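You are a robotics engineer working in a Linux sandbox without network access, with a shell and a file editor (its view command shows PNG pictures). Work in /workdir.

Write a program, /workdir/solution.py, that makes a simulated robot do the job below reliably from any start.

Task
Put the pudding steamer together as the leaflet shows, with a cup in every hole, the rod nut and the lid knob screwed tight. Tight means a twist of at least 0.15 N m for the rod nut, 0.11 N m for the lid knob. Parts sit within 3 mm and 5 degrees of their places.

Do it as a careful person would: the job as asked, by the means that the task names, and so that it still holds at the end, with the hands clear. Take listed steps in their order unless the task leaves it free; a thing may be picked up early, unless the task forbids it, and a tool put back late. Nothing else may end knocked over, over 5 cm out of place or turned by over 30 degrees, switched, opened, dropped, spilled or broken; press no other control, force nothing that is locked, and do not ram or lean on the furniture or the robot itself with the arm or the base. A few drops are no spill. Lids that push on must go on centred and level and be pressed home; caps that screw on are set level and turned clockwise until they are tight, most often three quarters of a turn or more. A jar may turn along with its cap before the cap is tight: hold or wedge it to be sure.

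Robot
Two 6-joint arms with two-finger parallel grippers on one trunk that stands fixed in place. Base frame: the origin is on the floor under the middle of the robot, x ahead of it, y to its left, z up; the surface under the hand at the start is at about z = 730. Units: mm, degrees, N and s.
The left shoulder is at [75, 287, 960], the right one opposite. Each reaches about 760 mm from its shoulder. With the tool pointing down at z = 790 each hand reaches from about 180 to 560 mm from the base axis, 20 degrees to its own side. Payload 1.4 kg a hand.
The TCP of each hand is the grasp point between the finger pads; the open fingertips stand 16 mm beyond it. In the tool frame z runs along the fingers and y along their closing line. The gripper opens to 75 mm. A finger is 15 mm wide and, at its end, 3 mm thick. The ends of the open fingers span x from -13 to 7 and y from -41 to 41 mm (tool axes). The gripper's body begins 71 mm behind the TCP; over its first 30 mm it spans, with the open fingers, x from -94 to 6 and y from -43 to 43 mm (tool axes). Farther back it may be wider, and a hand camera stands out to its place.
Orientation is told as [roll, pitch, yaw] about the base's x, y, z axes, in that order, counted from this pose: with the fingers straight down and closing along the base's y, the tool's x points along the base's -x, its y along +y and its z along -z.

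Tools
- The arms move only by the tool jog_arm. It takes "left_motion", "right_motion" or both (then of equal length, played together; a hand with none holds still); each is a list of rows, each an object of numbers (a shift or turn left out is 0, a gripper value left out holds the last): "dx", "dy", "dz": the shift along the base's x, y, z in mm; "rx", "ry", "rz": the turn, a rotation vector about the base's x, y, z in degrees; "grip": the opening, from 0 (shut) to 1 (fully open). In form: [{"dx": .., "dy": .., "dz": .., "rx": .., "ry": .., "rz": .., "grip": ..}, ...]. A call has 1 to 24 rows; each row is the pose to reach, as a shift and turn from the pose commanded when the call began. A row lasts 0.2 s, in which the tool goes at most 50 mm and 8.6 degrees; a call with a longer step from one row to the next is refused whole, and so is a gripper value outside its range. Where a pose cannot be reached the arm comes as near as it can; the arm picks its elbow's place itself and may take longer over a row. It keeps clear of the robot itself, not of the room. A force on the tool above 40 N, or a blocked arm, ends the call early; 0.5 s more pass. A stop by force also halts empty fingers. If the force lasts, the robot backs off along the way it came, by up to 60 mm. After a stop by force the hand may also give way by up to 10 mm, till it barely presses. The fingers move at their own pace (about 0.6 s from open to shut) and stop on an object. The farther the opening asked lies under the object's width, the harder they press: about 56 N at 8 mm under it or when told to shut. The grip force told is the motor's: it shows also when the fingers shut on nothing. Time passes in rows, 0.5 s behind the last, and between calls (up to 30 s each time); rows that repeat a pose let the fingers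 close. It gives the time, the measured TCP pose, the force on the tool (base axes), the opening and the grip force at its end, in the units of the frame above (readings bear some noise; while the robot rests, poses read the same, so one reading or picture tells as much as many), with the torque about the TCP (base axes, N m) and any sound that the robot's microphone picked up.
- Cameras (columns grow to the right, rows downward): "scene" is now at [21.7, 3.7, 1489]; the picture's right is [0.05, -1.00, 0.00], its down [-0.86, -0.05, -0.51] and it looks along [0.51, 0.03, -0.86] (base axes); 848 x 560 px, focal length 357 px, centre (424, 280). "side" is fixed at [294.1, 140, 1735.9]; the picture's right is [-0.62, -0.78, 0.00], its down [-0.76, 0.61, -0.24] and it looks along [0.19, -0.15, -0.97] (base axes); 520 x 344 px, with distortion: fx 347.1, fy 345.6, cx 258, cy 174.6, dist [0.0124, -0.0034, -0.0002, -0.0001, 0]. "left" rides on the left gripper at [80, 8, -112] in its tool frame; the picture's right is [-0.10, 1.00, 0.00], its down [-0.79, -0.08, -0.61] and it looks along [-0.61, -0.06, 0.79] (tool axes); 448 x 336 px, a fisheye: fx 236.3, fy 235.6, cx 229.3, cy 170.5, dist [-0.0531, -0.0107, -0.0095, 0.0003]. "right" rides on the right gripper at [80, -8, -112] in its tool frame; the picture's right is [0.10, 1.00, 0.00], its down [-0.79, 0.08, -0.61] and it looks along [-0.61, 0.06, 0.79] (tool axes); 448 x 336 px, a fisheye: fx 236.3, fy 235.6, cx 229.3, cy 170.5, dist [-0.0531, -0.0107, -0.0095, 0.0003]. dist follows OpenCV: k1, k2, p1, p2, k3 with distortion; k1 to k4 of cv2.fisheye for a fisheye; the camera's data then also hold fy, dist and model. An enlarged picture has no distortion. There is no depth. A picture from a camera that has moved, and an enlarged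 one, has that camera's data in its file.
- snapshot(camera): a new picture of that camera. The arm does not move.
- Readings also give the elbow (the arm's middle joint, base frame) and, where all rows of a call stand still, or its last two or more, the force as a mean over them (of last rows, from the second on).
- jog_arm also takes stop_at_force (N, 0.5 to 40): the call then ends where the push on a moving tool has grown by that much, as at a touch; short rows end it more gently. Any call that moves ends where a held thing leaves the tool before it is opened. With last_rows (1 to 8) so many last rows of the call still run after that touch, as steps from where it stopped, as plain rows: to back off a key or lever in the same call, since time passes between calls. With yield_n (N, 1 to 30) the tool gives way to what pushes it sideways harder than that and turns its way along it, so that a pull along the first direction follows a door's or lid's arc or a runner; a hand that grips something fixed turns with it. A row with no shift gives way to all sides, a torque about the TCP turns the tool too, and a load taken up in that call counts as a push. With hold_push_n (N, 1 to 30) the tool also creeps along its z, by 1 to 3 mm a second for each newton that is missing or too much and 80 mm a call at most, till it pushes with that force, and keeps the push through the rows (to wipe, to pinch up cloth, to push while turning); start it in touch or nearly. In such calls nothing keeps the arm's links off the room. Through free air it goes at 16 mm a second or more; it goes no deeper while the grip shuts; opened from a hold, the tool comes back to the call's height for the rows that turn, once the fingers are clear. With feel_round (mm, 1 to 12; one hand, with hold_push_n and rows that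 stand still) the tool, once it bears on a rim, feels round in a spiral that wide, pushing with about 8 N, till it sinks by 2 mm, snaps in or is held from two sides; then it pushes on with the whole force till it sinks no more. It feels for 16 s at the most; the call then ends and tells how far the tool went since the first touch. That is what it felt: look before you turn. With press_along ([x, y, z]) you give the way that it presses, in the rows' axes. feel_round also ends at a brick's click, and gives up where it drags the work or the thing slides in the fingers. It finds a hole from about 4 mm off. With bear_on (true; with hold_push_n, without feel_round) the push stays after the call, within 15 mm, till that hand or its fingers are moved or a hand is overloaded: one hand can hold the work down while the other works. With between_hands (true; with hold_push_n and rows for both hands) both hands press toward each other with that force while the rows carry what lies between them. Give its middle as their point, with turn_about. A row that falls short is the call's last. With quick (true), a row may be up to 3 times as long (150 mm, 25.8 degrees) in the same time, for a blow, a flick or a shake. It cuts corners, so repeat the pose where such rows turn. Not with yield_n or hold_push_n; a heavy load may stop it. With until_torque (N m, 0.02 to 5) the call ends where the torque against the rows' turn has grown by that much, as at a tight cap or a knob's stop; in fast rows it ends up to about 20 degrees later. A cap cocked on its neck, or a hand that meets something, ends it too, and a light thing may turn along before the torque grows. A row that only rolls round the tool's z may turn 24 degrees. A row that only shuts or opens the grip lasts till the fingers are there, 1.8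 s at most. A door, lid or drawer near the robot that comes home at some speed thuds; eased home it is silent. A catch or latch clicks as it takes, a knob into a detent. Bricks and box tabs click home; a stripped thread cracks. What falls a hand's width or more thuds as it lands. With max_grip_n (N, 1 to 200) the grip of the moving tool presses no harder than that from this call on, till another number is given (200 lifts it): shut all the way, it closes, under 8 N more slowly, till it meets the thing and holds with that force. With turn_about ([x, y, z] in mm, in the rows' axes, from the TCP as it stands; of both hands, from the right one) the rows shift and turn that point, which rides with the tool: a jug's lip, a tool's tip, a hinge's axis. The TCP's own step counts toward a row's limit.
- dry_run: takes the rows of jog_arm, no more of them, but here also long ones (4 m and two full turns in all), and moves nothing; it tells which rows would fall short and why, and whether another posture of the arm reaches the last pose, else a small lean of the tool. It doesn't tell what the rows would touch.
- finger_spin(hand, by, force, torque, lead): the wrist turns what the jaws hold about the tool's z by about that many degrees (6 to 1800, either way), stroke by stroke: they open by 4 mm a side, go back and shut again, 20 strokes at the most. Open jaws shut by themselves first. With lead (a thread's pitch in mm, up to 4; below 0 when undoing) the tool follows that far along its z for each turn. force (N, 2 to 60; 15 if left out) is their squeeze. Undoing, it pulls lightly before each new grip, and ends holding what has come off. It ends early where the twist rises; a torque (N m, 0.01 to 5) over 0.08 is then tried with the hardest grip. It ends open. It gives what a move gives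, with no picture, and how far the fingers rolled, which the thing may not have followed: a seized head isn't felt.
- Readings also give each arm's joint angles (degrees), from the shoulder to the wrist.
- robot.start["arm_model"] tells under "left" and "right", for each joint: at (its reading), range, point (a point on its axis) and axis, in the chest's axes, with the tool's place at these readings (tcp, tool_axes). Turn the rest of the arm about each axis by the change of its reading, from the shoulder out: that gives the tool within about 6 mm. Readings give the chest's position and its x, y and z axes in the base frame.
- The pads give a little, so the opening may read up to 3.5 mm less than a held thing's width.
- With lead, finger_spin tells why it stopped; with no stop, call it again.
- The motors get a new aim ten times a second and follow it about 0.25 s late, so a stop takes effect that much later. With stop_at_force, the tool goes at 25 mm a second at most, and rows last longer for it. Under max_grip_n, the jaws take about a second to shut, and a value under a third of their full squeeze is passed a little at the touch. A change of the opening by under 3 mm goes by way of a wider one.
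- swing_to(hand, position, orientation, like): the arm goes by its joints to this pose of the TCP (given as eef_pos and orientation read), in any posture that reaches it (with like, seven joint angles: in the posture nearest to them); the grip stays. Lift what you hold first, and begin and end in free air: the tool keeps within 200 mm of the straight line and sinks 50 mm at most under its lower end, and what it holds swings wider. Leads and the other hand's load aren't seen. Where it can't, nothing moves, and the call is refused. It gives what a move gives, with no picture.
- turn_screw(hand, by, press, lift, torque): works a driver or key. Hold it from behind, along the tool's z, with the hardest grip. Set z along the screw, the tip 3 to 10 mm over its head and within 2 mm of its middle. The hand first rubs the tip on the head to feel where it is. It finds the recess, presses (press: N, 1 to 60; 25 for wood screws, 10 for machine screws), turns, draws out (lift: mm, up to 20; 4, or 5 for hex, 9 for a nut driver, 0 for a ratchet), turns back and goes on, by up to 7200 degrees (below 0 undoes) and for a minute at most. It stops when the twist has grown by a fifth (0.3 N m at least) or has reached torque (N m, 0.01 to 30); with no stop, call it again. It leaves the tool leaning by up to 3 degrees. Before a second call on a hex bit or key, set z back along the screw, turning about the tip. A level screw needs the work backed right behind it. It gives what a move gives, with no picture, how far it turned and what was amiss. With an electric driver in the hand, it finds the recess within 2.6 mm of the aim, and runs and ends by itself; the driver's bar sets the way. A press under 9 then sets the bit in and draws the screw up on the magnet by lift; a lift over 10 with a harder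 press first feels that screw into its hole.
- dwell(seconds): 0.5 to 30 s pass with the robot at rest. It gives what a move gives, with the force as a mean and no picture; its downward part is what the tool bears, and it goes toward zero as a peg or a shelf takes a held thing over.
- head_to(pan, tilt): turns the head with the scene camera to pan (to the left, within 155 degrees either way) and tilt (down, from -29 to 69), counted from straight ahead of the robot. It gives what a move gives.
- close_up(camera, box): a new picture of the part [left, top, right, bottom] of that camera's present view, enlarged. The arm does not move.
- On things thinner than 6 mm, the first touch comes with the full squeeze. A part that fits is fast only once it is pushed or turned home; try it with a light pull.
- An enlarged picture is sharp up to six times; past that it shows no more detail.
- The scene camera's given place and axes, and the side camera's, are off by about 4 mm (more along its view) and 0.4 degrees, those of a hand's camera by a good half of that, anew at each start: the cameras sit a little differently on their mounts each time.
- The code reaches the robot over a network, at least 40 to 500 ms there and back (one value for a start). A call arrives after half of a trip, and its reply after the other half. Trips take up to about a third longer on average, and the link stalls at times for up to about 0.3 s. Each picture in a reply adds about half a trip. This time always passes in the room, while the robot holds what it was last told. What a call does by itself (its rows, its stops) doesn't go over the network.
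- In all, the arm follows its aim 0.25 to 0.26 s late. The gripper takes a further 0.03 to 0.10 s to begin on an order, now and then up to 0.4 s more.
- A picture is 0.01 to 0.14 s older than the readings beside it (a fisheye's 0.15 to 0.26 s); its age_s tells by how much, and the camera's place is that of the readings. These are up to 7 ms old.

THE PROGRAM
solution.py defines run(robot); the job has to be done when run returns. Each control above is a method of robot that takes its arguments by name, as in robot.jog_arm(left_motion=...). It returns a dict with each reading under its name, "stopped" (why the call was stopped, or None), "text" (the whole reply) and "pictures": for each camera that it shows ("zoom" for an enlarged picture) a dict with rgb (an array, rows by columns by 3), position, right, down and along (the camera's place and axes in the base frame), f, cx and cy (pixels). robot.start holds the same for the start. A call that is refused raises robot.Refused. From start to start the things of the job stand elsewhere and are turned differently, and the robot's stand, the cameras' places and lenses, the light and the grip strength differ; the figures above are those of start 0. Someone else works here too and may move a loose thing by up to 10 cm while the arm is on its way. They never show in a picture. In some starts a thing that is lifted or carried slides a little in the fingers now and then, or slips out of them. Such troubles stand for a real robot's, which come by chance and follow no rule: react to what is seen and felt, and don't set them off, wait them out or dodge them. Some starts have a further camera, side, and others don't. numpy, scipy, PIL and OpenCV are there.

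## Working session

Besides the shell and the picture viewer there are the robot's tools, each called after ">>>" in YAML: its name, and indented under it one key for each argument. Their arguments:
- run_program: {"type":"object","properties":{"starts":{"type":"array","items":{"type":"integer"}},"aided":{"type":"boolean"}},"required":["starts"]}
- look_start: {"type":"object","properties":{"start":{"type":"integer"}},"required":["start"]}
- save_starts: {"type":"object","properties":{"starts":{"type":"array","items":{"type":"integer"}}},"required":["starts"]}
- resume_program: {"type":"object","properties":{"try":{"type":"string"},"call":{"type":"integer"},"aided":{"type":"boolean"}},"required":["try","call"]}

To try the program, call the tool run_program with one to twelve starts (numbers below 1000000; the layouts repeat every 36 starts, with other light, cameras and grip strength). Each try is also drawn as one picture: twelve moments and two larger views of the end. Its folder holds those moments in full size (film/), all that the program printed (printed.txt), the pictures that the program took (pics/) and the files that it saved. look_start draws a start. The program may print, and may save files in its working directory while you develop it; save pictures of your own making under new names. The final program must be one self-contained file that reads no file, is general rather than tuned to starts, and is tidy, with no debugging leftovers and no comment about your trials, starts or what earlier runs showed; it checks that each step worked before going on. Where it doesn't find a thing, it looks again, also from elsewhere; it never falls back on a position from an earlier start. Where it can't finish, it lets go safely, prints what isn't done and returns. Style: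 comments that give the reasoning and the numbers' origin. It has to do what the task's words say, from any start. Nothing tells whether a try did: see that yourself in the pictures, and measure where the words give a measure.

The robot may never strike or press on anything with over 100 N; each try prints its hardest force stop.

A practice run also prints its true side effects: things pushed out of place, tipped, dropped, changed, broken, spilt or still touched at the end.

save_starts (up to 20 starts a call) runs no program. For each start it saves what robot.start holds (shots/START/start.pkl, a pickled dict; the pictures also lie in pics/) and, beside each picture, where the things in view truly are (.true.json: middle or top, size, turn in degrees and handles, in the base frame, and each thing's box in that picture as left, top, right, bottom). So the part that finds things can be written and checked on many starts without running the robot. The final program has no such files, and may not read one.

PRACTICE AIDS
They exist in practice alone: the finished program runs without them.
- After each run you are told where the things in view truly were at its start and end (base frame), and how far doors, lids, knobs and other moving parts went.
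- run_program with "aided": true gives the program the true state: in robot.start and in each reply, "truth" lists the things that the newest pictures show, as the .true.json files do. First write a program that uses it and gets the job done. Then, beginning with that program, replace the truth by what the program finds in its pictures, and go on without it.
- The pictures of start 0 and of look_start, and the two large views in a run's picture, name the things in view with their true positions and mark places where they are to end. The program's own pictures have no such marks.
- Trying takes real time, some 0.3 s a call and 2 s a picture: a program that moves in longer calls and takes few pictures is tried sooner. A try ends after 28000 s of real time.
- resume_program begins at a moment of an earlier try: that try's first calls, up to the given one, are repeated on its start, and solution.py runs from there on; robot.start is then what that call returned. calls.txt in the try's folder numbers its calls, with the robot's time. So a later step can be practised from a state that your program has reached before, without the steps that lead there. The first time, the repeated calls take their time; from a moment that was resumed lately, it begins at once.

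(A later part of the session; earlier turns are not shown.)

View /workdir/runs/002_start0/pics/004_zoom.png

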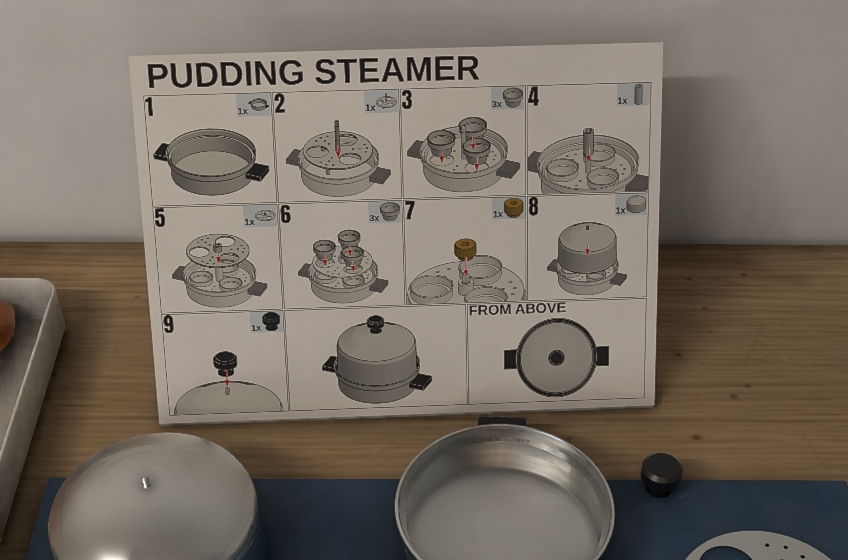

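View /workdir/runs/002_start0/pics/003_scene.png

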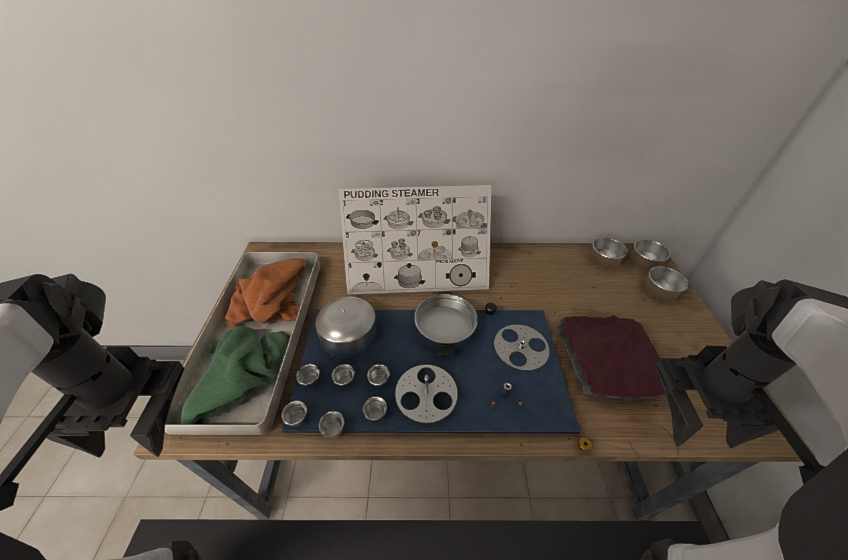

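View /workdir/runs/002_start0/pics/005_zoom.png

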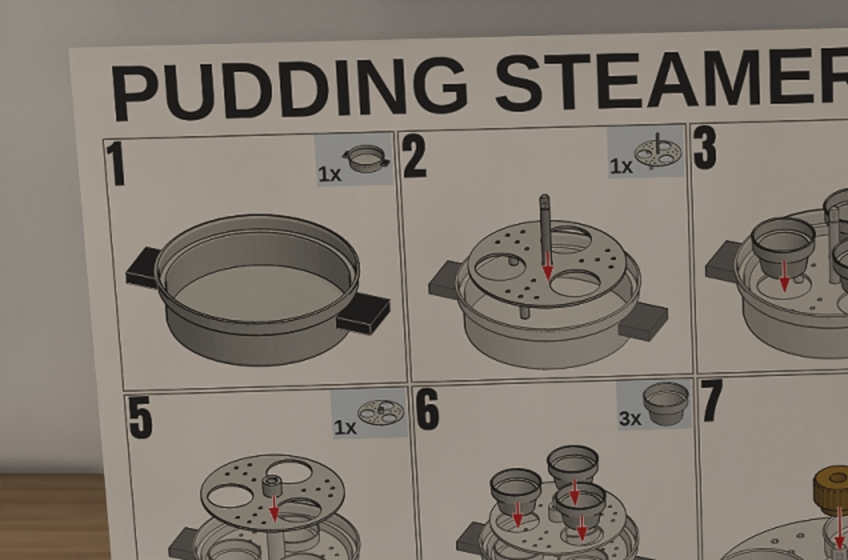

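View /workdir/runs/002_start0/pics/006_zoom.png

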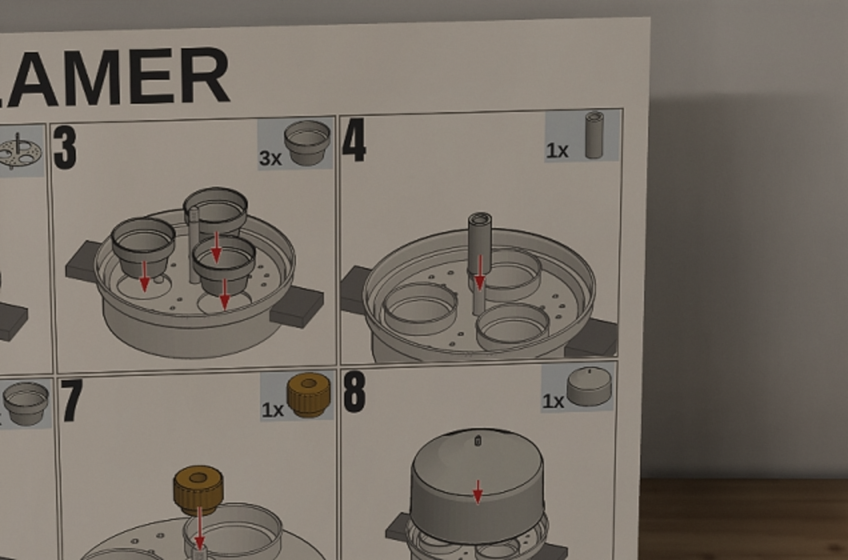

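View /workdir/runs/002_start0/pics/007_zoom.png

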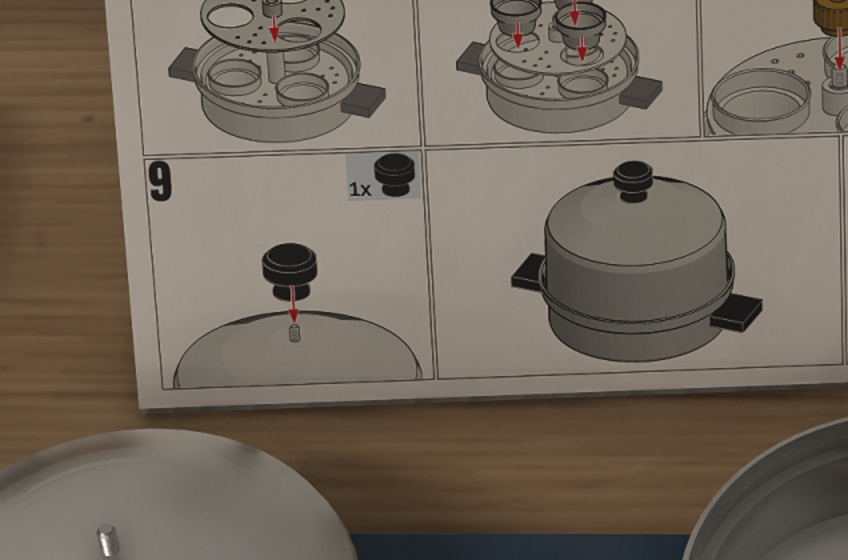

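View /workdir/runs/002_start0/pics/008_zoom.png

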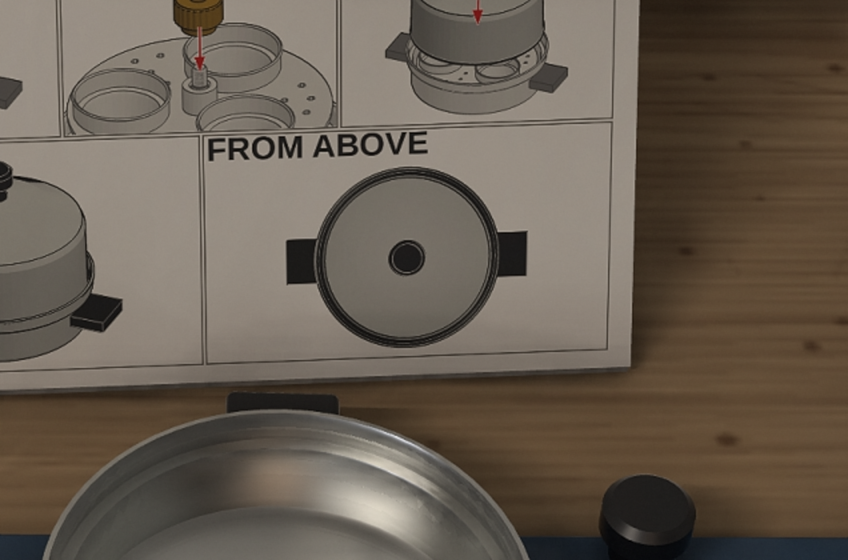

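```bash
cd /workdir; cat > /tmp/l.py <<'EOF'
import json,glob,pickle
from PIL import Image
for s in range(20):
    th={}
    seen=set()
    for f in glob.glob(f'shots/{s}/pics/*.true.json'):
        for t in json.load(open(f))['things']:
            seen.add((t['name'],tuple(t['centre']),tuple(t['size']),t['yaw'],t['tilt'],tuple(t['foot_top_z'])))
    st=pickle.load(open(f'shots/{s}/start.pkl','rb'))
    print('START',s,list(st['pictures'].keys()),st['left_eef_pos'],st['right_eef_pos'],st['chest position'],st['head pan, tilt'], st['pictures']['scene']['f'])
    for t in sorted(seen): print('   ',t)
EOF
python3 /tmp/l.py > /tmp/l.txt; head -c 14000 /tmp/l.txt; python3 -c "
from PIL import Image
W=Image.new('RGB',(4*480,5*280))
for s in range(20):
    im=Image.open(f'shots/{s}/pics/000_scene.png').crop((184,90,664,370))
    W.paste(im,((s%4)*480,(s//4)*280))
W.save('/tmp/m.png')"
```

```text
START 0 ['scene', 'right', 'left', 'side'] [260.7, 78.6, 1004.1] [325.9, -223.0, 970.5] [0.0, -0.1, 960.0] [3.1, 59.6] 357.4
    ('domed lid', (603.0, 194.0, 791.0), (153.0, 153.0, 98.0), -103.0, 0, (742.0, 840.0))
    ('flat tier', (562.0, -254.0, 750.0), (138.0, 138.0, 16.0), -173.0, 0, (742.0, 758.0))
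    ('folded grey t-shirt', (543.0, -468.0, 740.0), (215.0, 244.0, 21.0), -91.0, 0, (728.0, 752.0))
    ('folded maroon t-shirt', (535.0, -473.0, 761.0), (215.0, 244.0, 21.0), -89.0, 0, (751.0, 771.0))
    ('footed tier', (423.0, -10.0, 788.0), (138.0, 138.0, 93.0), -90.0, 0, (742.0, 835.0))
    ('lid knob', (676.0, -188.0, 756.0), (32.0, 32.0, 28.0), -136.0, 0, (742.0, 769.0))
    ('pudding cup', (349.0, 188.0, 758.0), (51.0, 48.0, 32.0), 81.0, 0, (742.0, 774.0))
    ('pudding cup', (372.0, 271.0, 758.0), (51.0, 48.0, 32.0), -7.0, 0, (742.0, 774.0))
    ('pudding cup', (382.0, 101.0, 758.0), (51.0, 48.0, 32.0), 90.0, 0, (742.0, 774.0))
    ('pudding cup', (463.0, 101.0, 758.0), (51.0, 48.0, 32.0), 90.0, 0, (742.0, 774.0))
    ('pudding cup', (463.0, 182.0, 758.0), (51.0, 48.0, 32.0), 90.0, 0, (742.0, 774.0))
    ('pudding cup', (463.0, 263.0, 758.0), (51.0, 48.0, 32.0), 90.0, 0, (742.0, 774.0))
    ('rod nut', (319.0, -340.0, 739.0), (25.0, 24.0, 18.0), 82.0, 0, (730.0, 748.0))
    ('spacer tube', (430.0, -191.0, 762.0), (16.0, 16.0, 40.0), -92.0, 0, (742.0, 782.0))
    ('steamer board', (515.0, -20.0, 741.0), (640.0, 340.0, 22.0), -90.0, 0, (730.0, 752.0))
    ('steamer pan', (621.0, -61.0, 765.0), (210.0, 162.0, 46.0), 178.0, 0, (742.0, 788.0))
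START 1 ['scene', 'right', 'left', 'side'] [264.0, 69.0, 1019.3] [349.4, -186.7, 969.4] [-0.1, -0.0, 959.8] [-5.7, 68.8] 319.2
    ('domed lid', (595.0, 152.0, 791.0), (153.0, 153.0, 98.0), 90.0, 0, (742.0, 840.0))
    ('flat tier', (611.0, -279.0, 750.0), (138.0, 138.0, 16.0), 115.0, 0, (742.0, 758.0))
    ('folded grey t-shirt', (543.0, -518.0, 740.0), (215.0, 244.0, 21.0), -91.0, 0, (728.0, 752.0))
    ('folded maroon t-shirt', (535.0, -523.0, 761.0), (215.0, 244.0, 21.0), -89.0, 0, (751.0, 771.0))
    ('footed tier', (368.0, -82.0, 784.0), (138.0, 138.0, 93.0), 111.0, 9, (724.0, 845.0))
    ('lid knob', (477.0, -244.0, 756.0), (32.0, 32.0, 28.0), -112.0, 0, (742.0, 769.0))
    ('pudding cup', (325.0, 133.0, 751.0), (51.0, 48.0, 32.0), -45.0, 23, (723.0, 779.0))
    ('pudding cup', (365.0, 220.0, 758.0), (51.0, 48.0, 32.0), -130.0, 0, (742.0, 774.0))
    ('pudding cup', (382.0, 51.0, 758.0), (51.0, 48.0, 32.0), 90.0, 0, (742.0, 774.0))
    ('pudding cup', (463.0, 51.0, 758.0), (51.0, 48.0, 32.0), 90.0, 0, (742.0, 774.0))
    ('pudding cup', (463.0, 132.0, 758.0), (51.0, 48.0, 32.0), 90.0, 0, (742.0, 774.0))
    ('pudding cup', (463.0, 213.0, 758.0), (51.0, 48.0, 32.0), 90.0, 0, (742.0, 774.0))
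    ('rod nut', (351.0, -423.0, 739.0), (25.0, 24.0, 18.0), 151.0, 0, (730.0, 748.0))
    ('spacer tube', (393.0, -262.0, 762.0), (16.0, 16.0, 40.0), -87.0, 0, (742.0, 782.0))
    ('steamer board', (515.0, -70.0, 741.0), (640.0, 340.0, 22.0), -90.0, 0, (730.0, 752.0))
    ('steamer pan', (590.0, -70.0, 765.0), (210.0, 162.0, 46.0), -90.0, 0, (742.0, 788.0))
START 2 ['scene', 'right', 'left', 'side'] [273.5, 24.2, 995.2] [276.3, -187.3, 1028.1] [-0.2, -0.1, 959.8] [-12.7, 59.1] 326.3
    ('domed lid', (545.0, 152.0, 791.0), (153.0, 153.0, 98.0), 90.0, 0, (742.0, 840.0))
    ('flat tier', (564.0, -277.0, 750.0), (138.0, 138.0, 16.0), -81.0, 0, (742.0, 758.0))
    ('footed tier', (373.0, -60.0, 788.0), (138.0, 138.0, 93.0), -90.0, 0, (742.0, 835.0))
    ('lid knob', (267.0, -354.0, 744.0), (32.0, 32.0, 28.0), -31.0, 0, (730.0, 757.0))
    ('pudding cup', (270.0, 148.0, 746.0), (51.0, 48.0, 32.0), 0.0, 0, (730.0, 762.0))
    ('pudding cup', (302.0, 218.0, 758.0), (51.0, 48.0, 32.0), -9.0, 0, (742.0, 774.0))
    ('pudding cup', (332.0, 51.0, 758.0), (51.0, 48.0, 32.0), 90.0, 0, (742.0, 774.0))
    ('pudding cup', (407.0, 232.0, 758.0), (51.0, 48.0, 32.0), -174.0, 0, (742.0, 774.0))
    ('pudding cup', (413.0, 51.0, 758.0), (51.0, 48.0, 32.0), 90.0, 0, (742.0, 774.0))
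    ('pudding cup', (413.0, 132.0, 758.0), (51.0, 48.0, 32.0), 90.0, 0, (742.0, 774.0))
    ('rod nut', (415.0, -253.0, 751.0), (25.0, 24.0, 18.0), -120.0, 0, (742.0, 760.0))
    ('spacer tube', (262.0, -253.0, 750.0), (16.0, 16.0, 40.0), 145.0, 0, (730.0, 770.0))
    ('steamer board', (465.0, -70.0, 741.0), (640.0, 340.0, 22.0), -90.0, 0, (730.0, 752.0))
    ('steamer pan', (540.0, -70.0, 765.0), (210.0, 162.0, 46.0), -90.0, 0, (742.0, 788.0))
START 3 ['scene', 'right', 'left', 'side'] [274.0, 31.9, 969.7] [321.3, -229.7, 969.2] [0.0, 0.0, 959.9] [-8.5, 63.8] 392.3
    ('domed lid', (495.0, 152.0, 791.0), (153.0, 153.0, 98.0), 90.0, 0, (742.0, 840.0))
    ('flat tier', (531.0, -287.0, 750.0), (138.0, 138.0, 16.0), -120.0, 0, (742.0, 758.0))
    ('folded grey t-shirt', (443.0, -518.0, 740.0), (215.0, 244.0, 21.0), -91.0, 0, (728.0, 752.0))
    ('folded maroon t-shirt', (435.0, -523.0, 761.0), (215.0, 244.0, 21.0), -89.0, 0, (751.0, 771.0))
    ('footed tier', (298.0, -94.0, 788.0), (138.0, 138.0, 93.0), 26.0, 0, (742.0, 835.0))
    ('lid knob', (382.0, -329.0, 756.0), (32.0, 32.0, 28.0), -135.0, 0, (742.0, 769.0))
    ('pudding cup', (219.0, 228.0, 751.0), (51.0, 48.0, 32.0), 142.0, 70, (716.0, 786.0))
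    ('pudding cup', (282.0, 51.0, 758.0), (51.0, 48.0, 32.0), 90.0, 0, (742.0, 774.0))
    ('pudding cup', (285.0, 164.0, 758.0), (51.0, 48.0, 32.0), -13.0, 0, (742.0, 774.0))
    ('pudding cup', (363.0, 51.0, 758.0), (51.0, 48.0, 32.0), 90.0, 0, (742.0, 774.0))
    ('pudding cup', (363.0, 132.0, 758.0), (51.0, 48.0, 32.0), 90.0, 0, (742.0, 774.0))
    ('pudding cup', (363.0, 213.0, 758.0), (51.0, 48.0, 32.0), 90.0, 0, (742.0, 774.0))
    ('rod nut', (222.0, -222.0, 739.0), (25.0, 24.0, 18.0), -48.0, 0, (730.0, 748.0))
    ('spacer tube', (229.0, 94.0, 750.0), (16.0, 16.0, 40.0), 30.0, 0, (730.0, 770.0))
    ('steamer board', (415.0, -70.0, 741.0), (640.0, 340.0, 22.0), -90.0, 0, (730.0, 752.0))
    ('steamer pan', (490.0, -70.0, 765.0), (210.0, 162.0, 46.0), -90.0, 0, (742.0, 788.0))Traceback (most recent call last):
  File "/tmp/l.py", line 8, in <module>
    seen.add((t['name'],tuple(t['centre']),tuple(t['size']),t['yaw'],t['tilt'],tuple(t['foot_top_z'])))
                                                 ~^^^^^^^^
KeyError: 'size'
```

View /tmp/m.png

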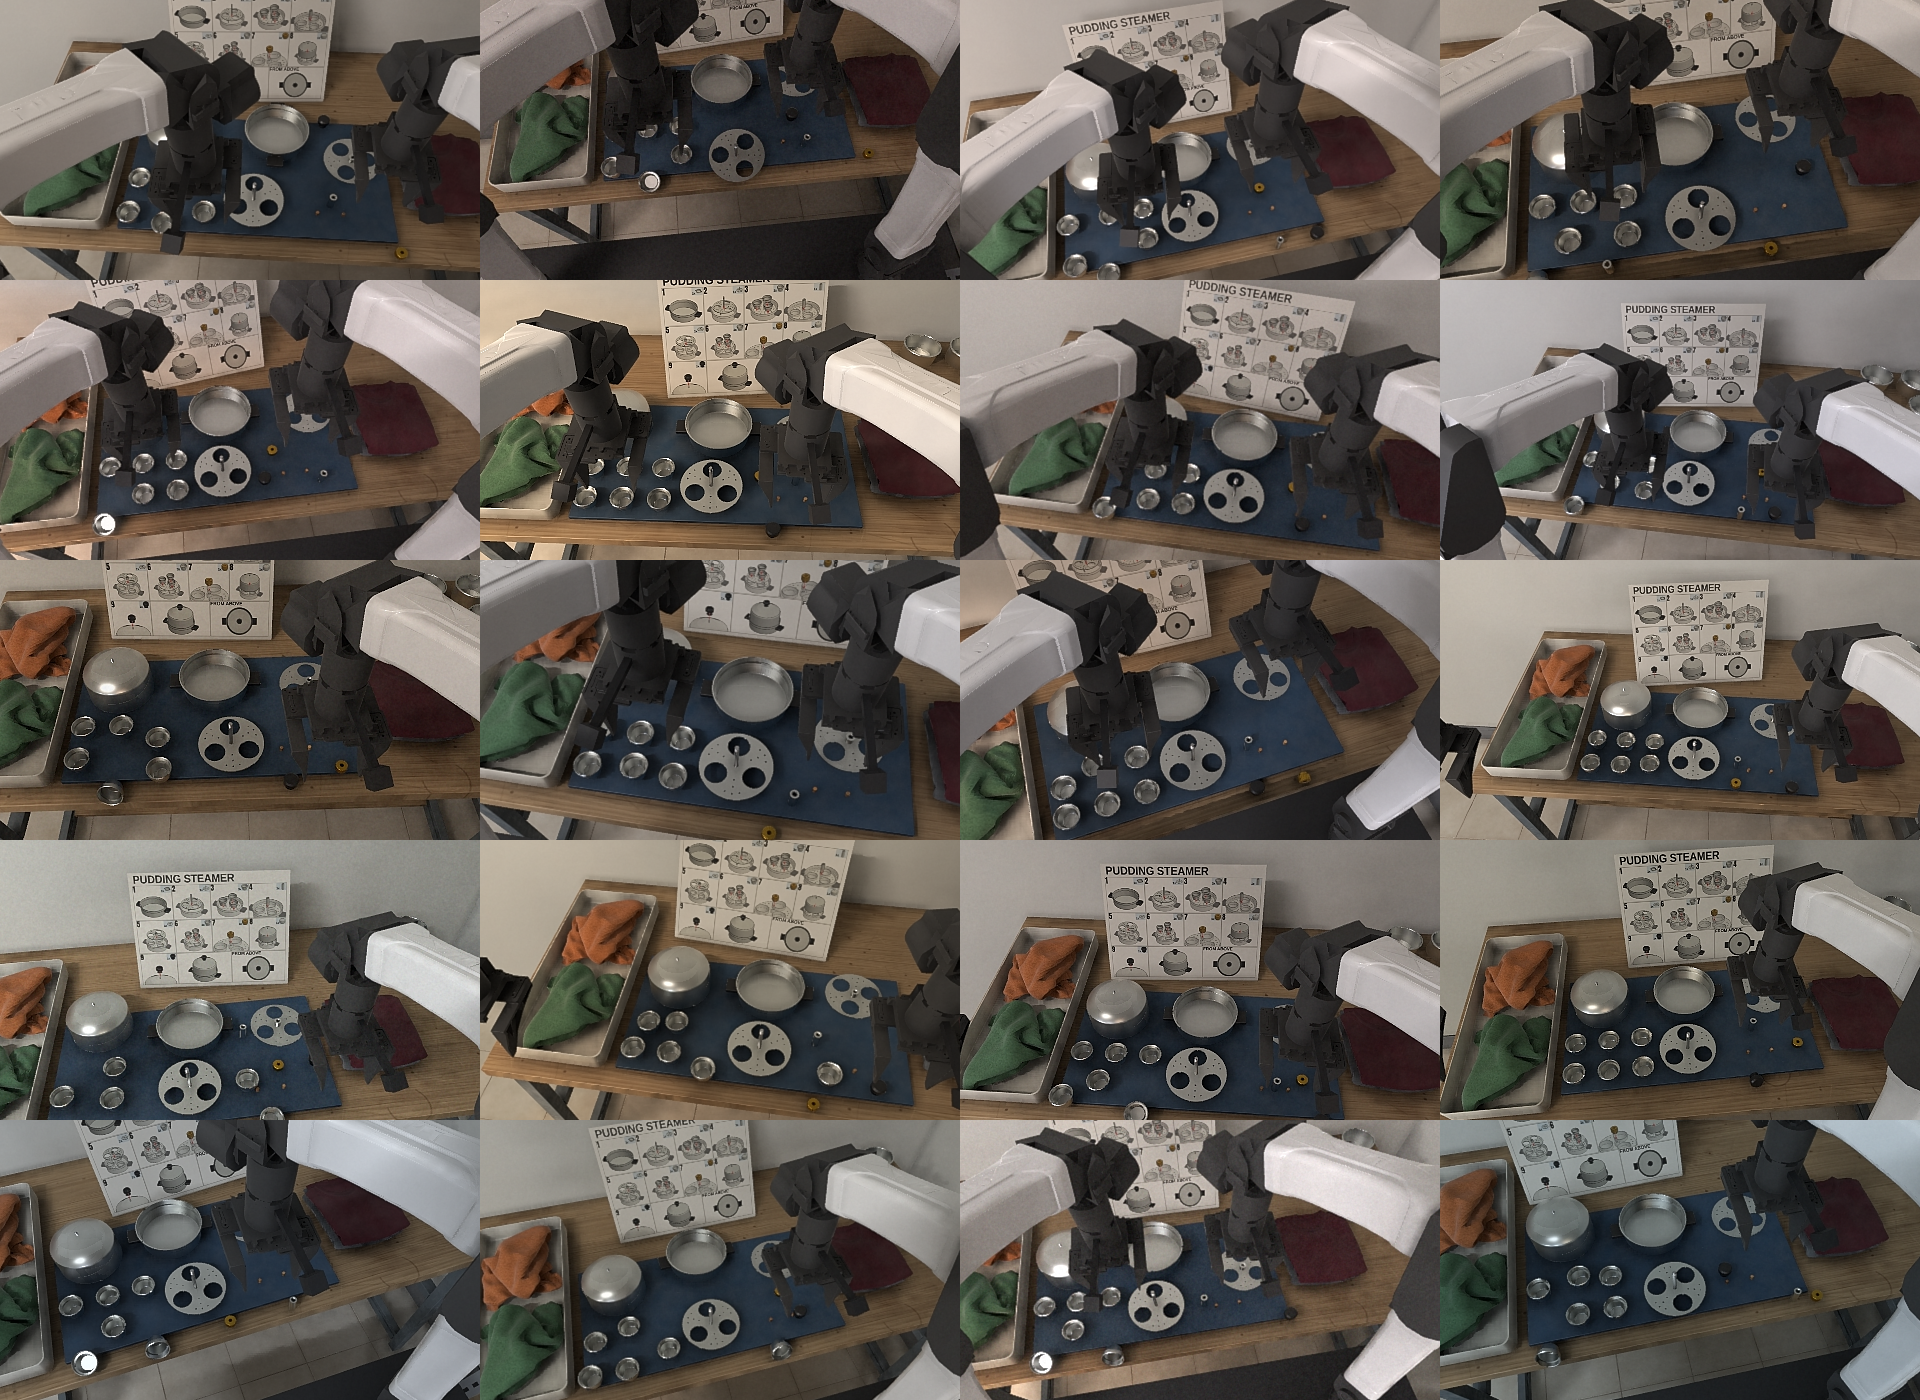

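```bash
cd /workdir; cat > /tmp/l.py <<'EOF'
import json,glob,pickle
from PIL import Image
ab={'domed lid':'lid','flat tier':'flat','footed tier':'foot','lid knob':'knob','pudding cup':'cup','rod nut':'nut','spacer tube':'tube','steamer board':'board','steamer pan':'pan'}
other=set()
for s in range(20):
    seen=set()
    for f in glob.glob(f'shots/{s}/pics/*.true.json'):
        for t in json.load(open(f))['things']:
            if t['name'] in ab:
                seen.add((ab[t['name']],tuple(int(v) for v in t['centre']),int(t['yaw']),t['tilt'],tuple(t['size'])))
            else: other.add(t['name'])
    st=pickle.load(open(f'shots/{s}/start.pkl','rb'))
    print('START',s,'side' in st['pictures'],st['left_eef_pos'],st['right_eef_pos'],st['chest position'], st['pictures']['scene']['f'],st['pictures']['left']['f'],st['pictures']['left']['rgb'].shape,st['pictures']['scene']['rgb'].shape)
    print('   '+'; '.join(f"{t[0]} {t[1][0]},{t[1][1]},{t[1][2]} y{t[2]}"+(f" TILT{t[3]}" if t[3] else '') for t in sorted(seen)))
    other|={(t[0],t[4]) for t in seen}
print(other)
EOF
python3 /tmp/l.py
```

```text
START 0 True [260.7, 78.6, 1004.1] [325.9, -223.0, 970.5] [0.0, -0.1, 960.0] 357.4 236.3 (336, 448, 3) (560, 848, 3)
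   board 515,-20,741 y-90; cup 349,188,758 y81; cup 372,271,758 y-7; cup 382,101,758 y90; cup 463,101,758 y90; cup 463,182,758 y90; cup 463,263,758 y90; flat 562,-254,750 y-173; foot 423,-10,788 y-90; knob 676,-188,756 y-136; lid 603,194,791 y-103; nut 319,-340,739 y82; pan 621,-61,765 y178; tube 430,-191,762 y-92
START 1 True [264.0, 69.0, 1019.3] [349.4, -186.7, 969.4] [-0.1, -0.0, 959.8] 319.2 236.3 (336, 448, 3) (560, 848, 3)
   board 515,-70,741 y-90; cup 325,133,751 y-45 TILT23; cup 365,220,758 y-130; cup 382,51,758 y90; cup 463,51,758 y90; cup 463,132,758 y90; cup 463,213,758 y90; flat 611,-279,750 y115; foot 368,-82,784 y111 TILT9; knob 477,-244,756 y-112; lid 595,152,791 y90; nut 351,-423,739 y151; pan 590,-70,765 y-90; tube 393,-262,762 y-87
START 2 True [273.5, 24.2, 995.2] [276.3, -187.3, 1028.1] [-0.2, -0.1, 959.8] 326.3 236.3 (336, 448, 3) (560, 848, 3)
   board 465,-70,741 y-90; cup 270,148,746 y0; cup 302,218,758 y-9; cup 332,51,758 y90; cup 407,232,758 y-174; cup 413,51,758 y90; cup 413,132,758 y90; flat 564,-277,750 y-81; foot 373,-60,788 y-90; knob 267,-354,744 y-31; lid 545,152,791 y90; nut 415,-253,751 y-120; pan 540,-70,765 y-90; tube 262,-253,750 y145
START 3 True [274.0, 31.9, 969.7] [321.3, -229.7, 969.2] [0.0, 0.0, 959.9] 392.3 236.3 (336, 448, 3) (560, 848, 3)
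   board 415,-70,741 y-90; cup 219,228,751 y142 TILT70; cup 282,51,758 y90; cup 285,164,758 y-13; cup 363,51,758 y90; cup 363,132,758 y90; cup 363,213,758 y90; flat 531,-287,750 y-120; foot 298,-94,788 y26; knob 382,-329,756 y-135; lid 495,152,791 y90; nut 222,-222,739 y-48; pan 490,-70,765 y-90; tube 229,94,750 y30
START 4 True [313.3, 120.6, 969.2] [292.5, -160.6, 1018.9] [-0.1, -0.1, 960.0] 325.3 236.3 (336, 448, 3) (560, 848, 3)
   board 465,-20,741 y-90; cup 276,273,751 y108 TILT23; cup 332,101,758 y90; cup 332,182,758 y90; cup 413,101,758 y90; cup 413,182,758 y90; cup 413,263,758 y90; flat 538,-258,750 y-94; foot 373,-10,788 y-90; knob 342,-110,756 y-173; lid 545,202,791 y90; nut 420,-142,751 y-105; pan 540,-20,765 y-90; tube 328,-250,762 y-97
START 5 True [344.4, 193.4, 969.5] [318.7, -100.0, 969.4] [-0.0, 0.0, 960.1] 384.5 236.3 (336, 448, 3) (560, 848, 3)
   board 565,30,741 y-90; cup 432,151,758 y90; cup 432,232,758 y90; cup 432,313,758 y90; cup 513,151,758 y90; cup 513,232,758 y90; cup 513,313,758 y90; flat 643,-177,750 y8; foot 473,40,788 y-90; knob 378,-95,744 y0; lid 656,275,791 y-87; nut 508,-70,751 y154; pan 640,30,765 y-90; tube 501,-151,762 y-170
START 6 True [305.8, 133.4, 969.8] [301.0, -145.7, 969.4] [0.1, 0.1, 960.1] 354.1 236.3 (336, 448, 3) (560, 848, 3)
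   board 515,-20,741 y-90; cup 348,275,758 y136; cup 382,101,758 y90; cup 382,182,758 y90; cup 463,101,758 y90; cup 463,182,758 y90; cup 463,263,758 y90; flat 590,-242,750 y-90; foot 423,-10,788 y-90; knob 374,-167,756 y168; lid 595,202,791 y90; nut 469,-150,751 y-100; pan 590,-20,765 y-90; tube 491,-286,762 y110
START 7 True [309.8, 126.3, 969.4] [305.2, -133.8, 969.2] [0.1, 0.1, 960.0] 321.0 236.3 (336, 448, 3) (560, 848, 3)
   board 565,30,741 y-90; cup 374,328,746 y168; cup 432,151,758 y90; cup 444,247,758 y-84; cup 513,151,758 y90; cup 513,232,758 y90; cup 513,313,758 y90; flat 640,-192,750 y-90; foot 473,40,788 y-90; knob 412,-186,756 y-83; lid 660,266,791 y8; nut 535,-158,751 y175; pan 640,30,765 y-90; tube 400,-99,762 y0
START 8 True [257.0, 469.5, 968.5] [306.6, -132.8, 998.3] [-0.1, -0.0, 959.9] 416.7 236.3 (336, 448, 3) (560, 848, 3)
   board 618,37,741 y-90; cup 418,244,751 y-139 TILT70; cup 454,150,758 y-175; cup 483,319,758 y90; cup 530,157,758 y-13; cup 564,239,758 y90; cup 564,320,758 y90; flat 694,-184,750 y-90; foot 514,3,788 y-87; knob 429,-116,744 y-160; lid 696,260,791 y90; nut 456,-222,751 y55; pan 693,38,765 y-90; tube 566,-232,762 y-101
START 9 True [292.0, 162.7, 996.9] [316.5, -104.6, 969.1] [-0.0, 0.1, 959.9] 433.5 236.3 (336, 448, 3) (560, 848, 3)
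   board 471,37,741 y-89; cup 335,319,758 y91; cup 337,157,758 y91; cup 346,233,758 y-8; cup 416,320,758 y91; cup 417,239,758 y91; cup 418,158,758 y91; flat 482,-165,750 y-73; foot 379,46,788 y-89; knob 634,-156,756 y87; lid 589,245,791 y6; nut 267,-30,739 y81; pan 546,38,765 y-89; tube 333,-65,762 y-110
START 10 True [274.6, 10.2, 970.2] [298.9, -257.7, 1005.3] [-0.0, 0.1, 959.9] 371.4 236.3 (336, 448, 3) (560, 848, 3)
   board 415,-120,741 y-90; cup 282,1,758 y90; cup 282,82,758 y90; cup 282,163,758 y90; cup 344,159,758 y-85; cup 363,1,758 y90; cup 373,90,758 y-179; flat 490,-342,750 y-90; foot 323,-110,788 y-90; knob 225,-219,744 y-11; lid 501,83,791 y-97; nut 217,-326,742 y79 TILT90; pan 490,-120,765 y-90; tube 322,-235,762 y59
START 11 True [274.9, 446.3, 968.1] [370.3, -214.1, 968.8] [-0.2, 0.1, 960.0] 321.2 236.3 (336, 448, 3) (560, 848, 3)
   board 605,-16,741 y-91; cup 475,188,758 y89; cup 476,269,758 y89; cup 483,112,758 y146; cup 555,106,758 y89; cup 556,187,758 y89; cup 557,268,758 y89; flat 676,-239,750 y-91; foot 513,-4,788 y-91; knob 438,-258,756 y-14; lid 688,205,791 y89; nut 445,-116,751 y146; pan 680,-17,765 y-91; tube 504,-120,762 y40
START 12 True [287.6, 424.6, 966.9] [327.5, -221.4, 969.4] [0.0, 0.1, 960.0] 381.7 236.3 (336, 448, 3) (560, 848, 3)
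   cup 373,317,751 y127 TILT70; cup 376,-126,751 y-103 TILT24; cup 462,207,758 y174; cup 471,-88,758 y43; cup 480,314,758 y-159; cup 543,207,758 y98; flat 640,-192,750 y-90; foot 473,40,788 y-90; knob 513,-256,756 y-143; lid 687,252,791 y-173; nut 508,-167,751 y-111; pan 640,30,765 y-90; tube 613,-98,762 y-56
START 13 True [288.7, 424.5, 968.9] [326.0, -223.4, 969.5] [0.0, -0.1, 959.9] 385.8 236.3 (336, 448, 3) (560, 848, 3)
   board 565,-20,741 y-90; cup 403,103,758 y-70; cup 428,-161,758 y123; cup 432,182,758 y90; cup 432,263,758 y90; cup 505,246,758 y-179; cup 513,182,758 y90; flat 670,-228,750 y76; foot 473,-10,788 y-90; knob 416,-263,756 y-109; lid 645,202,791 y90; nut 366,-133,739 y26; pan 640,-20,765 y-90; tube 515,-134,762 y14
START 14 True [265.7, 462.9, 967.4] [307.4, -127.8, 969.6] [0.2, -0.1, 960.1] 360.8 236.3 (336, 448, 3) (560, 848, 3)
   board 515,30,741 y-90; cup 324,163,751 y174 TILT22; cup 348,330,758 y91; cup 389,258,758 y-61; cup 463,151,758 y90; cup 463,232,758 y90; cup 463,313,758 y90; flat 590,-192,750 y-90; foot 423,40,788 y-90; knob 334,-236,744 y106; lid 595,252,791 y90; nut 428,-202,751 y137; pan 590,30,765 y-90; tube 408,-140,762 y118
START 15 True [286.8, 425.5, 967.5] [348.8, -187.6, 969.0] [-0.1, -0.0, 959.9] 335.2 236.3 (336, 448, 3) (560, 848, 3)
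   board 502,-66,741 y-89; cup 365,215,758 y91; cup 366,134,758 y91; cup 367,53,758 y91; cup 446,216,758 y91; cup 447,135,758 y91; cup 448,54,758 y91; flat 580,-287,750 y-89; foot 410,-57,788 y-89; knob 320,-212,745 y-115 TILT69; lid 579,157,791 y91; nut 404,-334,751 y-121; pan 577,-65,765 y-89; tube 463,-230,762 y35
START 16 True [284.6, 428.7, 970.1] [289.0, -161.6, 1029.5] [0.1, -0.0, 959.9] 369.4 236.3 (336, 448, 3) (560, 848, 3)
   board 565,-70,741 y-90; cup 368,56,751 y77 TILT70; cup 377,204,751 y-60 TILT24; cup 432,132,758 y90; cup 513,51,758 y90; cup 513,132,758 y90; cup 513,213,758 y90; flat 637,-252,750 y-91; foot 473,-60,788 y-90; knob 523,-304,756 y-14; lid 655,160,791 y92; nut 377,-112,739 y165; pan 659,-45,765 y86; tube 370,-257,750 y163
START 17 True [305.2, 379.4, 993.4] [298.5, -259.3, 970.3] [0.0, -0.3, 959.8] 341.7 236.3 (336, 448, 3) (560, 848, 3)
   board 515,-120,741 y-90; cup 323,-251,751 y76 TILT70; cup 356,99,758 y-149; cup 359,180,758 y-66; cup 382,1,758 y90; cup 442,162,758 y-53; cup 463,82,758 y90; flat 590,-342,750 y-90; foot 423,-110,788 y-90; knob 401,-334,756 y-52; lid 595,102,791 y90; nut 475,-308,751 y27; pan 641,-126,765 y92; tube 373,-479,750 y-12
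START 18 True [321.1, 95.0, 970.0] [301.1, -144.0, 969.3] [-0.1, 0.1, 959.9] 316.5 236.3 (336, 448, 3) (560, 848, 3)
   board 465,30,741 y-90; cup 270,156,751 y-141 TILT70; cup 277,320,752 y69 TILT24; cup 338,243,758 y-8; cup 413,151,758 y90; cup 413,232,758 y90; cup 413,313,758 y90; flat 457,-202,750 y-93; foot 373,40,788 y-90; knob 296,-286,756 y35; lid 545,252,791 y90; nut 602,-259,751 y115; pan 540,30,765 y-90; tube 366,-80,762 y-159
START 19 True [287.1, 427.4, 968.4] [322.0, -227.5, 1017.0] [-0.0, 0.2, 960.2] 363.4 236.3 (336, 448, 3) (560, 848, 3)
   board 515,-70,741 y-90; cup 313,205,751 y39 TILT70; cup 382,51,758 y90; cup 382,132,758 y90; cup 463,51,758 y90; cup 463,213,758 y90; cup 478,122,758 y-173; flat 590,-292,750 y-90; foot 404,-86,788 y-17; knob 432,-211,756 y-111; lid 619,151,791 y169; nut 329,-403,739 y92; pan 590,-70,765 y-90; tube 337,-352,750 y109
{'folded maroon t-shirt', ('lid', (153.0, 153.0, 98.0)), ('board', (640.0, 340.0, 22.0)), ('tube', (16.0, 16.0, 40.0)), ('foot', (138.0, 138.0, 93.0)), ('flat', (138.0, 138.0, 16.0)), 'folded grey t-shirt', ('cup', (51.0, 48.0, 32.0)), 'wash tray', ('nut', (25.0, 24.0, 18.0)), ('pan', (210.0, 162.0, 46.0)), ('knob', (32.0, 32.0, 28.0)), 'green t-shirt'}
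```

```bash
mkdir -p /workdir/dev; cd /workdir; cat > dev/kin.py <<'EOF'
import numpy as np
from scipy.spatial.transform import Rotation as Rot
DOWN=np.diag([-1.,1.,-1.])
def rotvec(v): return Rot.from_rotvec(np.radians(v)).as_matrix()
def logrot(R): return np.degrees(Rot.from_matrix(R).as_rotvec())
def rpy(o): return Rot.from_euler('xyz',o,degrees=True).as_matrix()@DOWN
def pose(R,p):
    T=np.eye(4);T[:3,:3]=R;T[:3,3]=p;return T
class Kin:
    def __init__(s,start,hand):
        m=start['arm_model'][hand]; idx=[0,1,3,4,5,6]
        s.at=np.array(m['at'])[idx]; s.range=np.array(m['range'])[idx]
        s.P=np.array(m['point'])[idx]+np.array(start['chest position']); A=np.array(m['axis'])[idx]; s.A=A/np.linalg.norm(A,axis=1)[:,None]
        U,_,Vt=np.linalg.svd(np.array(m['tool_axes']).T)
        s.T0=pose(U@Vt,np.array(m['tcp'])+np.array(start['chest position']))
    def fk(s,q):
        T=np.eye(4)
        for i in range(6):
            R=rotvec(s.A[i]*(q[i]-s.at[i])); T=T@pose(R,s.P[i]-R@s.P[i])
        return T@s.T0
if __name__=='__main__':
    import pickle
    np.set_printoptions(precision=2,suppress=True)
    for n in (0,8,12):
      st=pickle.load(open(f'/workdir/shots/{n}/start.pkl','rb'))
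      for h in ('left','right'):
        k=Kin(st,h)
        print(n,h,k.fk(k.at)[:3,3],st[h+'_eef_pos'],logrot(k.fk(k.at)[:3,:3]@rpy(st[h+'_orientation']).T))
        # joint points at a reference pose
        q=[0,0,90,90,90,0];T=np.eye(4);out=[]
        for i in range(6):
            out.append(((T@np.r_[k.P[i],1])[:3],T[:3,:3]@k.A[i]))
            R=rotvec(k.A[i]*(q[i]-k.at[i])); T=T@pose(R,k.P[i]-R@k.P[i])
        if n==0:
            for o in out: print('   ',*o)
        print('  ',(T@k.T0)[:3].ravel())
    st=pickle.load(open(f'/workdir/shots/0/start.pkl','rb'))
    print(Kin(st,'left').fk([-25.7,-9.9,108.2,81.9,90.6,-25.7])[:3,3],Kin(st,'right').fk([-28.4,-2.4,109.2,73.4,90.2,-28.3])[:3,3])
EOF
python3 dev/kin.py; python3 -c "import cv2,scipy,numpy;print(cv2.__version__,scipy.__version__,numpy.__version__)"; pip list 2>/dev/null | head -40; which gcc g++ cc
```

```text
0 left [ 260.8   78.4 1004.1] [260.7, 78.6, 1004.1] [-0.03 -0.04  0.  ]
    [ 60.  299.9 919.1] [ 0.  0. -1.]
    [ 80.04 299.89 960.  ] [-0.  1.  0.]
    [  80.03  299.9  1223.97] [-0.  1.  0.]
    [ 324.96  299.88 1284.01] [-0.  1. -0.]
    [ 364.5   299.87 1209.99] [1. 0. 0.]
    [ 324.99  299.9  1174.7 ] [-0.  0.  1.]
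   [  -1.     -0.      0.    281.03   -0.      1.     -0.    299.85   -0.
   -0.     -1.   1043.65]
0 right [ 325.7 -223.3  970.4] [325.9, -223.0, 970.5] [-0.03 -0.01 -0.02]
    [  60.  -300.1  919.1] [0. 0. 1.]
    [  79.98 -300.05  960.  ] [-0.  1.  0.]
    [  80.01 -300.04 1223.98] [-0.  1.  0.]
    [ 325.05 -300.06 1284.  ] [-0.  1.  0.]
    [ 364.52 -300.11 1209.96] [-1. -0.  0.]
    [ 325.01 -300.14 1174.7 ] [-0.  0. -1.]
   [  -1.     -0.     -0.    280.94   -0.      1.      0.   -300.1     0.
    0.     -1.   1043.68]
8 left [256.8 469.3 968.5] [257.0, 469.5, 968.5] [-0.02 -0.04 -0.01]
   [  -1.     -0.      0.    280.85   -0.      1.      0.    299.97   -0.
    0.     -1.   1043.56]
8 right [ 306.4 -132.8  998.2] [306.6, -132.8, 998.3] [ 0.03 -0.02 -0.05]
   [  -1.     -0.     -0.    280.86   -0.      1.      0.   -300.03    0.
    0.     -1.   1043.62]
12 left [287.7 424.8 966.9] [287.6, 424.6, 966.9] [-0.03 -0.01 -0.05]
   [  -1.      0.      0.    280.98    0.      1.     -0.    300.09   -0.
   -0.     -1.   1043.72]
12 right [ 327.4 -221.4  969.4] [327.5, -221.4, 969.4] [-0.01 -0.05  0.01]
   [  -1.     -0.     -0.    281.05   -0.      1.     -0.   -299.91    0.
   -0.     -1.   1043.66]
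[ 217.92  398.94 1004.08] [ 244.35 -424.18  970.28]
4.12.0 1.16.1 2.3.5which: no gcc in (/usr/local/sbin:/usr/local/bin:/usr/sbin:/usr/bin:/sbin:/bin)
which: no g++ in (/usr/local/sbin:/usr/local/bin:/usr/sbin:/usr/bin:/sbin:/bin)
which: no cc in (/usr/local/sbin:/usr/local/bin:/usr/sbin:/usr/bin:/sbin:/bin)
```

```bash
cd /workdir; cat > dev/base.py <<'EOF'
import numpy as np, pickle, time
from scipy.spatial.transform import Rotation as Rot
np.set_printoptions(precision=2,suppress=True,linewidth=160)
DOWN=np.diag([-1.,1.,-1.])
def rotvec(v): return Rot.from_rotvec(np.radians(v)).as_matrix()
def logrot(R): return np.degrees(Rot.from_matrix(R).as_rotvec())
def rpy(o): return Rot.from_euler('xyz',o,degrees=True).as_matrix()@DOWN
def Rx(a): return rotvec([a,0,0])
def Ry(a): return rotvec([0,a,0])
def Rz(a): return rotvec([0,0,a])
def pose(R,p):
    T=np.eye(4);T[:3,:3]=R;T[:3,3]=p;return T
LIM=np.array([[-148,173],[-88,118],[2,175],[-88,88],[2,178],[-118,118.]])
def fk(hand,q):
    s=1 if hand=='left' else -1
    Z=Rz(-s*q[0]); p=q[1]+q[2]+q[3]-180
    W=np.array([60,300*s,960.])+Z@(np.array([20,0,0])+Ry(q[1])@[0,0,264]+Ry(q[1]+q[2]-90)@[245,0,60]+Ry(p)@[0,0,-74])
    R=Z@Ry(p)@Rx(s*(q[4]-90))@Rz(s*q[5])@DOWN
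    return pose(R,W+R@[44,0,166.35])
def ik(hand,T):
    s=1 if hand=='left' else -1
    R=T[:3,:3]; W=T[:3,3]-R@[44,0,166.35]-[60,300*s,960.]
    psi=np.degrees(np.arctan2(W[1],W[0])); M=Rz(-psi)@R@DOWN
    p=np.degrees(np.arctan2(M[0,2],M[2,2])); b=np.degrees(np.arcsin(-M[1,2])); c=np.degrees(np.arctan2(M[1,0],M[1,1]))
    J=np.array([np.hypot(W[0],W[1])-20,0,W[2]])-Ry(p)@[0,0,-74]
    L1,L2=264,np.hypot(245,60); d=np.hypot(J[0],J[2]); cc=(d*d-L1*L1-L2*L2)/(2*L1*L2)
    if abs(cc)>1: return None
    e=np.arccos(cc); q2=np.degrees(np.arctan2(J[0],J[2])-np.arctan2(L2*np.sin(e),L1+L2*np.cos(e)))
    q3=np.degrees(e)+90-np.degrees(np.arctan2(245,60))
    return np.array([-s*psi,q2,q3,p+180-q2-q3,90+s*b,s*c])
def ok(q,m=0): return q is not None and (q>LIM[:,0]+m).all() and (q<LIM[:,1]-m).all()
class Bot:
    def __init__(s,robot):
        s.robot=robot; s.r=robot.start; s.log=[]; s.n=0
        s.cmd={h:s.read(h) for h in ('left','right')}
    def call(s,name,**k):
        t=time.time(); r=getattr(s.robot,name)(**k); s.n+=1
        if 'left_eef_pos' in r: s.r=r
        s.log.append(dict(n=s.n,name=name,args=k,dt=time.time()-t,cmd={h:T.copy() for h,T in s.cmd.items()},r={a:b for a,b in r.items() if a!='pictures'},pics={c:{a:b for a,b in p.items() if a!='rgb'} for c,p in r.get('pictures',{}).items()}))
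        return r
    def save(s): pickle.dump(s.log,open('log.pkl','wb'))
    def read(s,h): return pose(rpy(s.r[h+'_orientation']),s.r[h+'_eef_pos'])
    def q(s,h): return np.array(s.r[h+'_joint angles'])[[0,1,3,4,5,6]]
    def path(s,h,Ts,grip=None,**k):
        while Ts:
            ch,Ts=Ts[:20],Ts[20:]; C=s.cmd[h]; rows=[]
            for T in ch:
                d=T[:3,3]-C[:3,3]; w=logrot(T[:3,:3]@C[:3,:3].T)
                row=dict(zip(('dx','dy','dz','rx','ry','rz'),map(float,np.r_[d,w])))
                if grip is not None: row['grip']=grip
                rows.append(row)
            s.cmd[h]=ch[-1]
            r=s.call('jog_arm',**{h+'_motion':rows},**k)
            if r['stopped']: print('STOP',r['stopped']); s.cmd[h]=s.read(h); break
        return r
    def line(s,h,T,step=35,astep=7,**k):
        C=s.cmd[h]; w=logrot(T[:3,:3]@C[:3,:3].T); d=T[:3,3]-C[:3,3]
        n=int(max(np.linalg.norm(d)/step,np.linalg.norm(w)/astep))+1
        return s.path(h,[pose(rotvec(w*i/n)@C[:3,:3],C[:3,3]+d*i/n) for i in range(1,n+1)],**k)
    def err(s,h,T=None):
        T=s.cmd[h] if T is None else T; M=s.read(h)
        return np.r_[M[:3,3]-T[:3,3],logrot(M[:3,:3]@T[:3,:3].T)]
def proj(p,P):
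    d=np.array(P,float)-p['position']; x,y,z=d@p['right'],d@p['down'],d@p['along']
    if p.get('model')=='fisheye':
        r=np.hypot(x,y); t=np.arctan2(r,z); k=p['dist']; td=t*(1+k[0]*t**2+k[1]*t**4+k[2]*t**6+k[3]*t**8)
        return np.stack([p['cx']+p['f']*x*td/r,p['cy']+p['fy']*y*td/r],-1)
    return np.stack([p['cx']+p['f']*x/z,p['cy']+p['f']*y/z],-1)
EOF
cat > solution.py <<'EOF'
import sys,os; sys.path.insert(0,'/workdir/dev')
from base import *
def run(robot):
    print(os.getcwd())
    b=Bot(robot)
    truth=robot.start['truth']
    for h,s in (('left',1),('right',-1)):
        b.line(h,pose(DOWN,[230,s*430,1000])); print(h,b.err(h),b.q(h)-ik(h,b.cmd[h]))
    b.call('head_to',pan=0,tilt=55)
    p=b.call('snapshot',camera='scene')['pictures']['scene']
    done=set()
    for t in truth:
        if t['name'] in done or 'shirt' in t['name'] or 'board' in t['name']: continue
        done.add(t['name'])
        u,v=proj(p,t['centre'])
        r=b.call('close_up',camera='scene',box=[int(u-70),int(v-46),int(u+70),int(v+46)]); print(b.n,t['name'],r['text'])
    h='right'
    b.line(h,pose(DOWN,[400,-230,1000]))
    b.line(h,pose(DOWN,[420,-200,860])); print(b.err(h),b.q(h)-ik(h,b.cmd[h]))
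    p=b.call('snapshot',camera=h)['pictures'][h]; print(b.n,{k:v for k,v in p.items() if k!='rgb'})
    u,v=proj(p,[430,-191,762])
    for w in (112,56,37):
        r=b.call('close_up',camera=h,box=[int(u-w),int(v-w*.75),int(u+w),int(v+w*.75)]); print(b.n,r['text'],{k:(v if k!='rgb' else v.shape) for k,v in r['pictures']['zoom'].items()})
    # small steps
    for ax in range(3):
        for d in (1,1,1,1,1,1,-1,-1,-1,-1,-1,-1,-1,-1,2):
            T=b.cmd[h].copy(); T[ax,3]+=d; b.line(h,T)
            print(ax,d,b.err(h),b.q(h)-ik(h,b.cmd[h]),b.r[h+'_force'],b.r['clock'])
    print([(l['name'],round(l['dt'],2)) for l in b.log])
    b.save()
EOF
```

```text
(no output)
```

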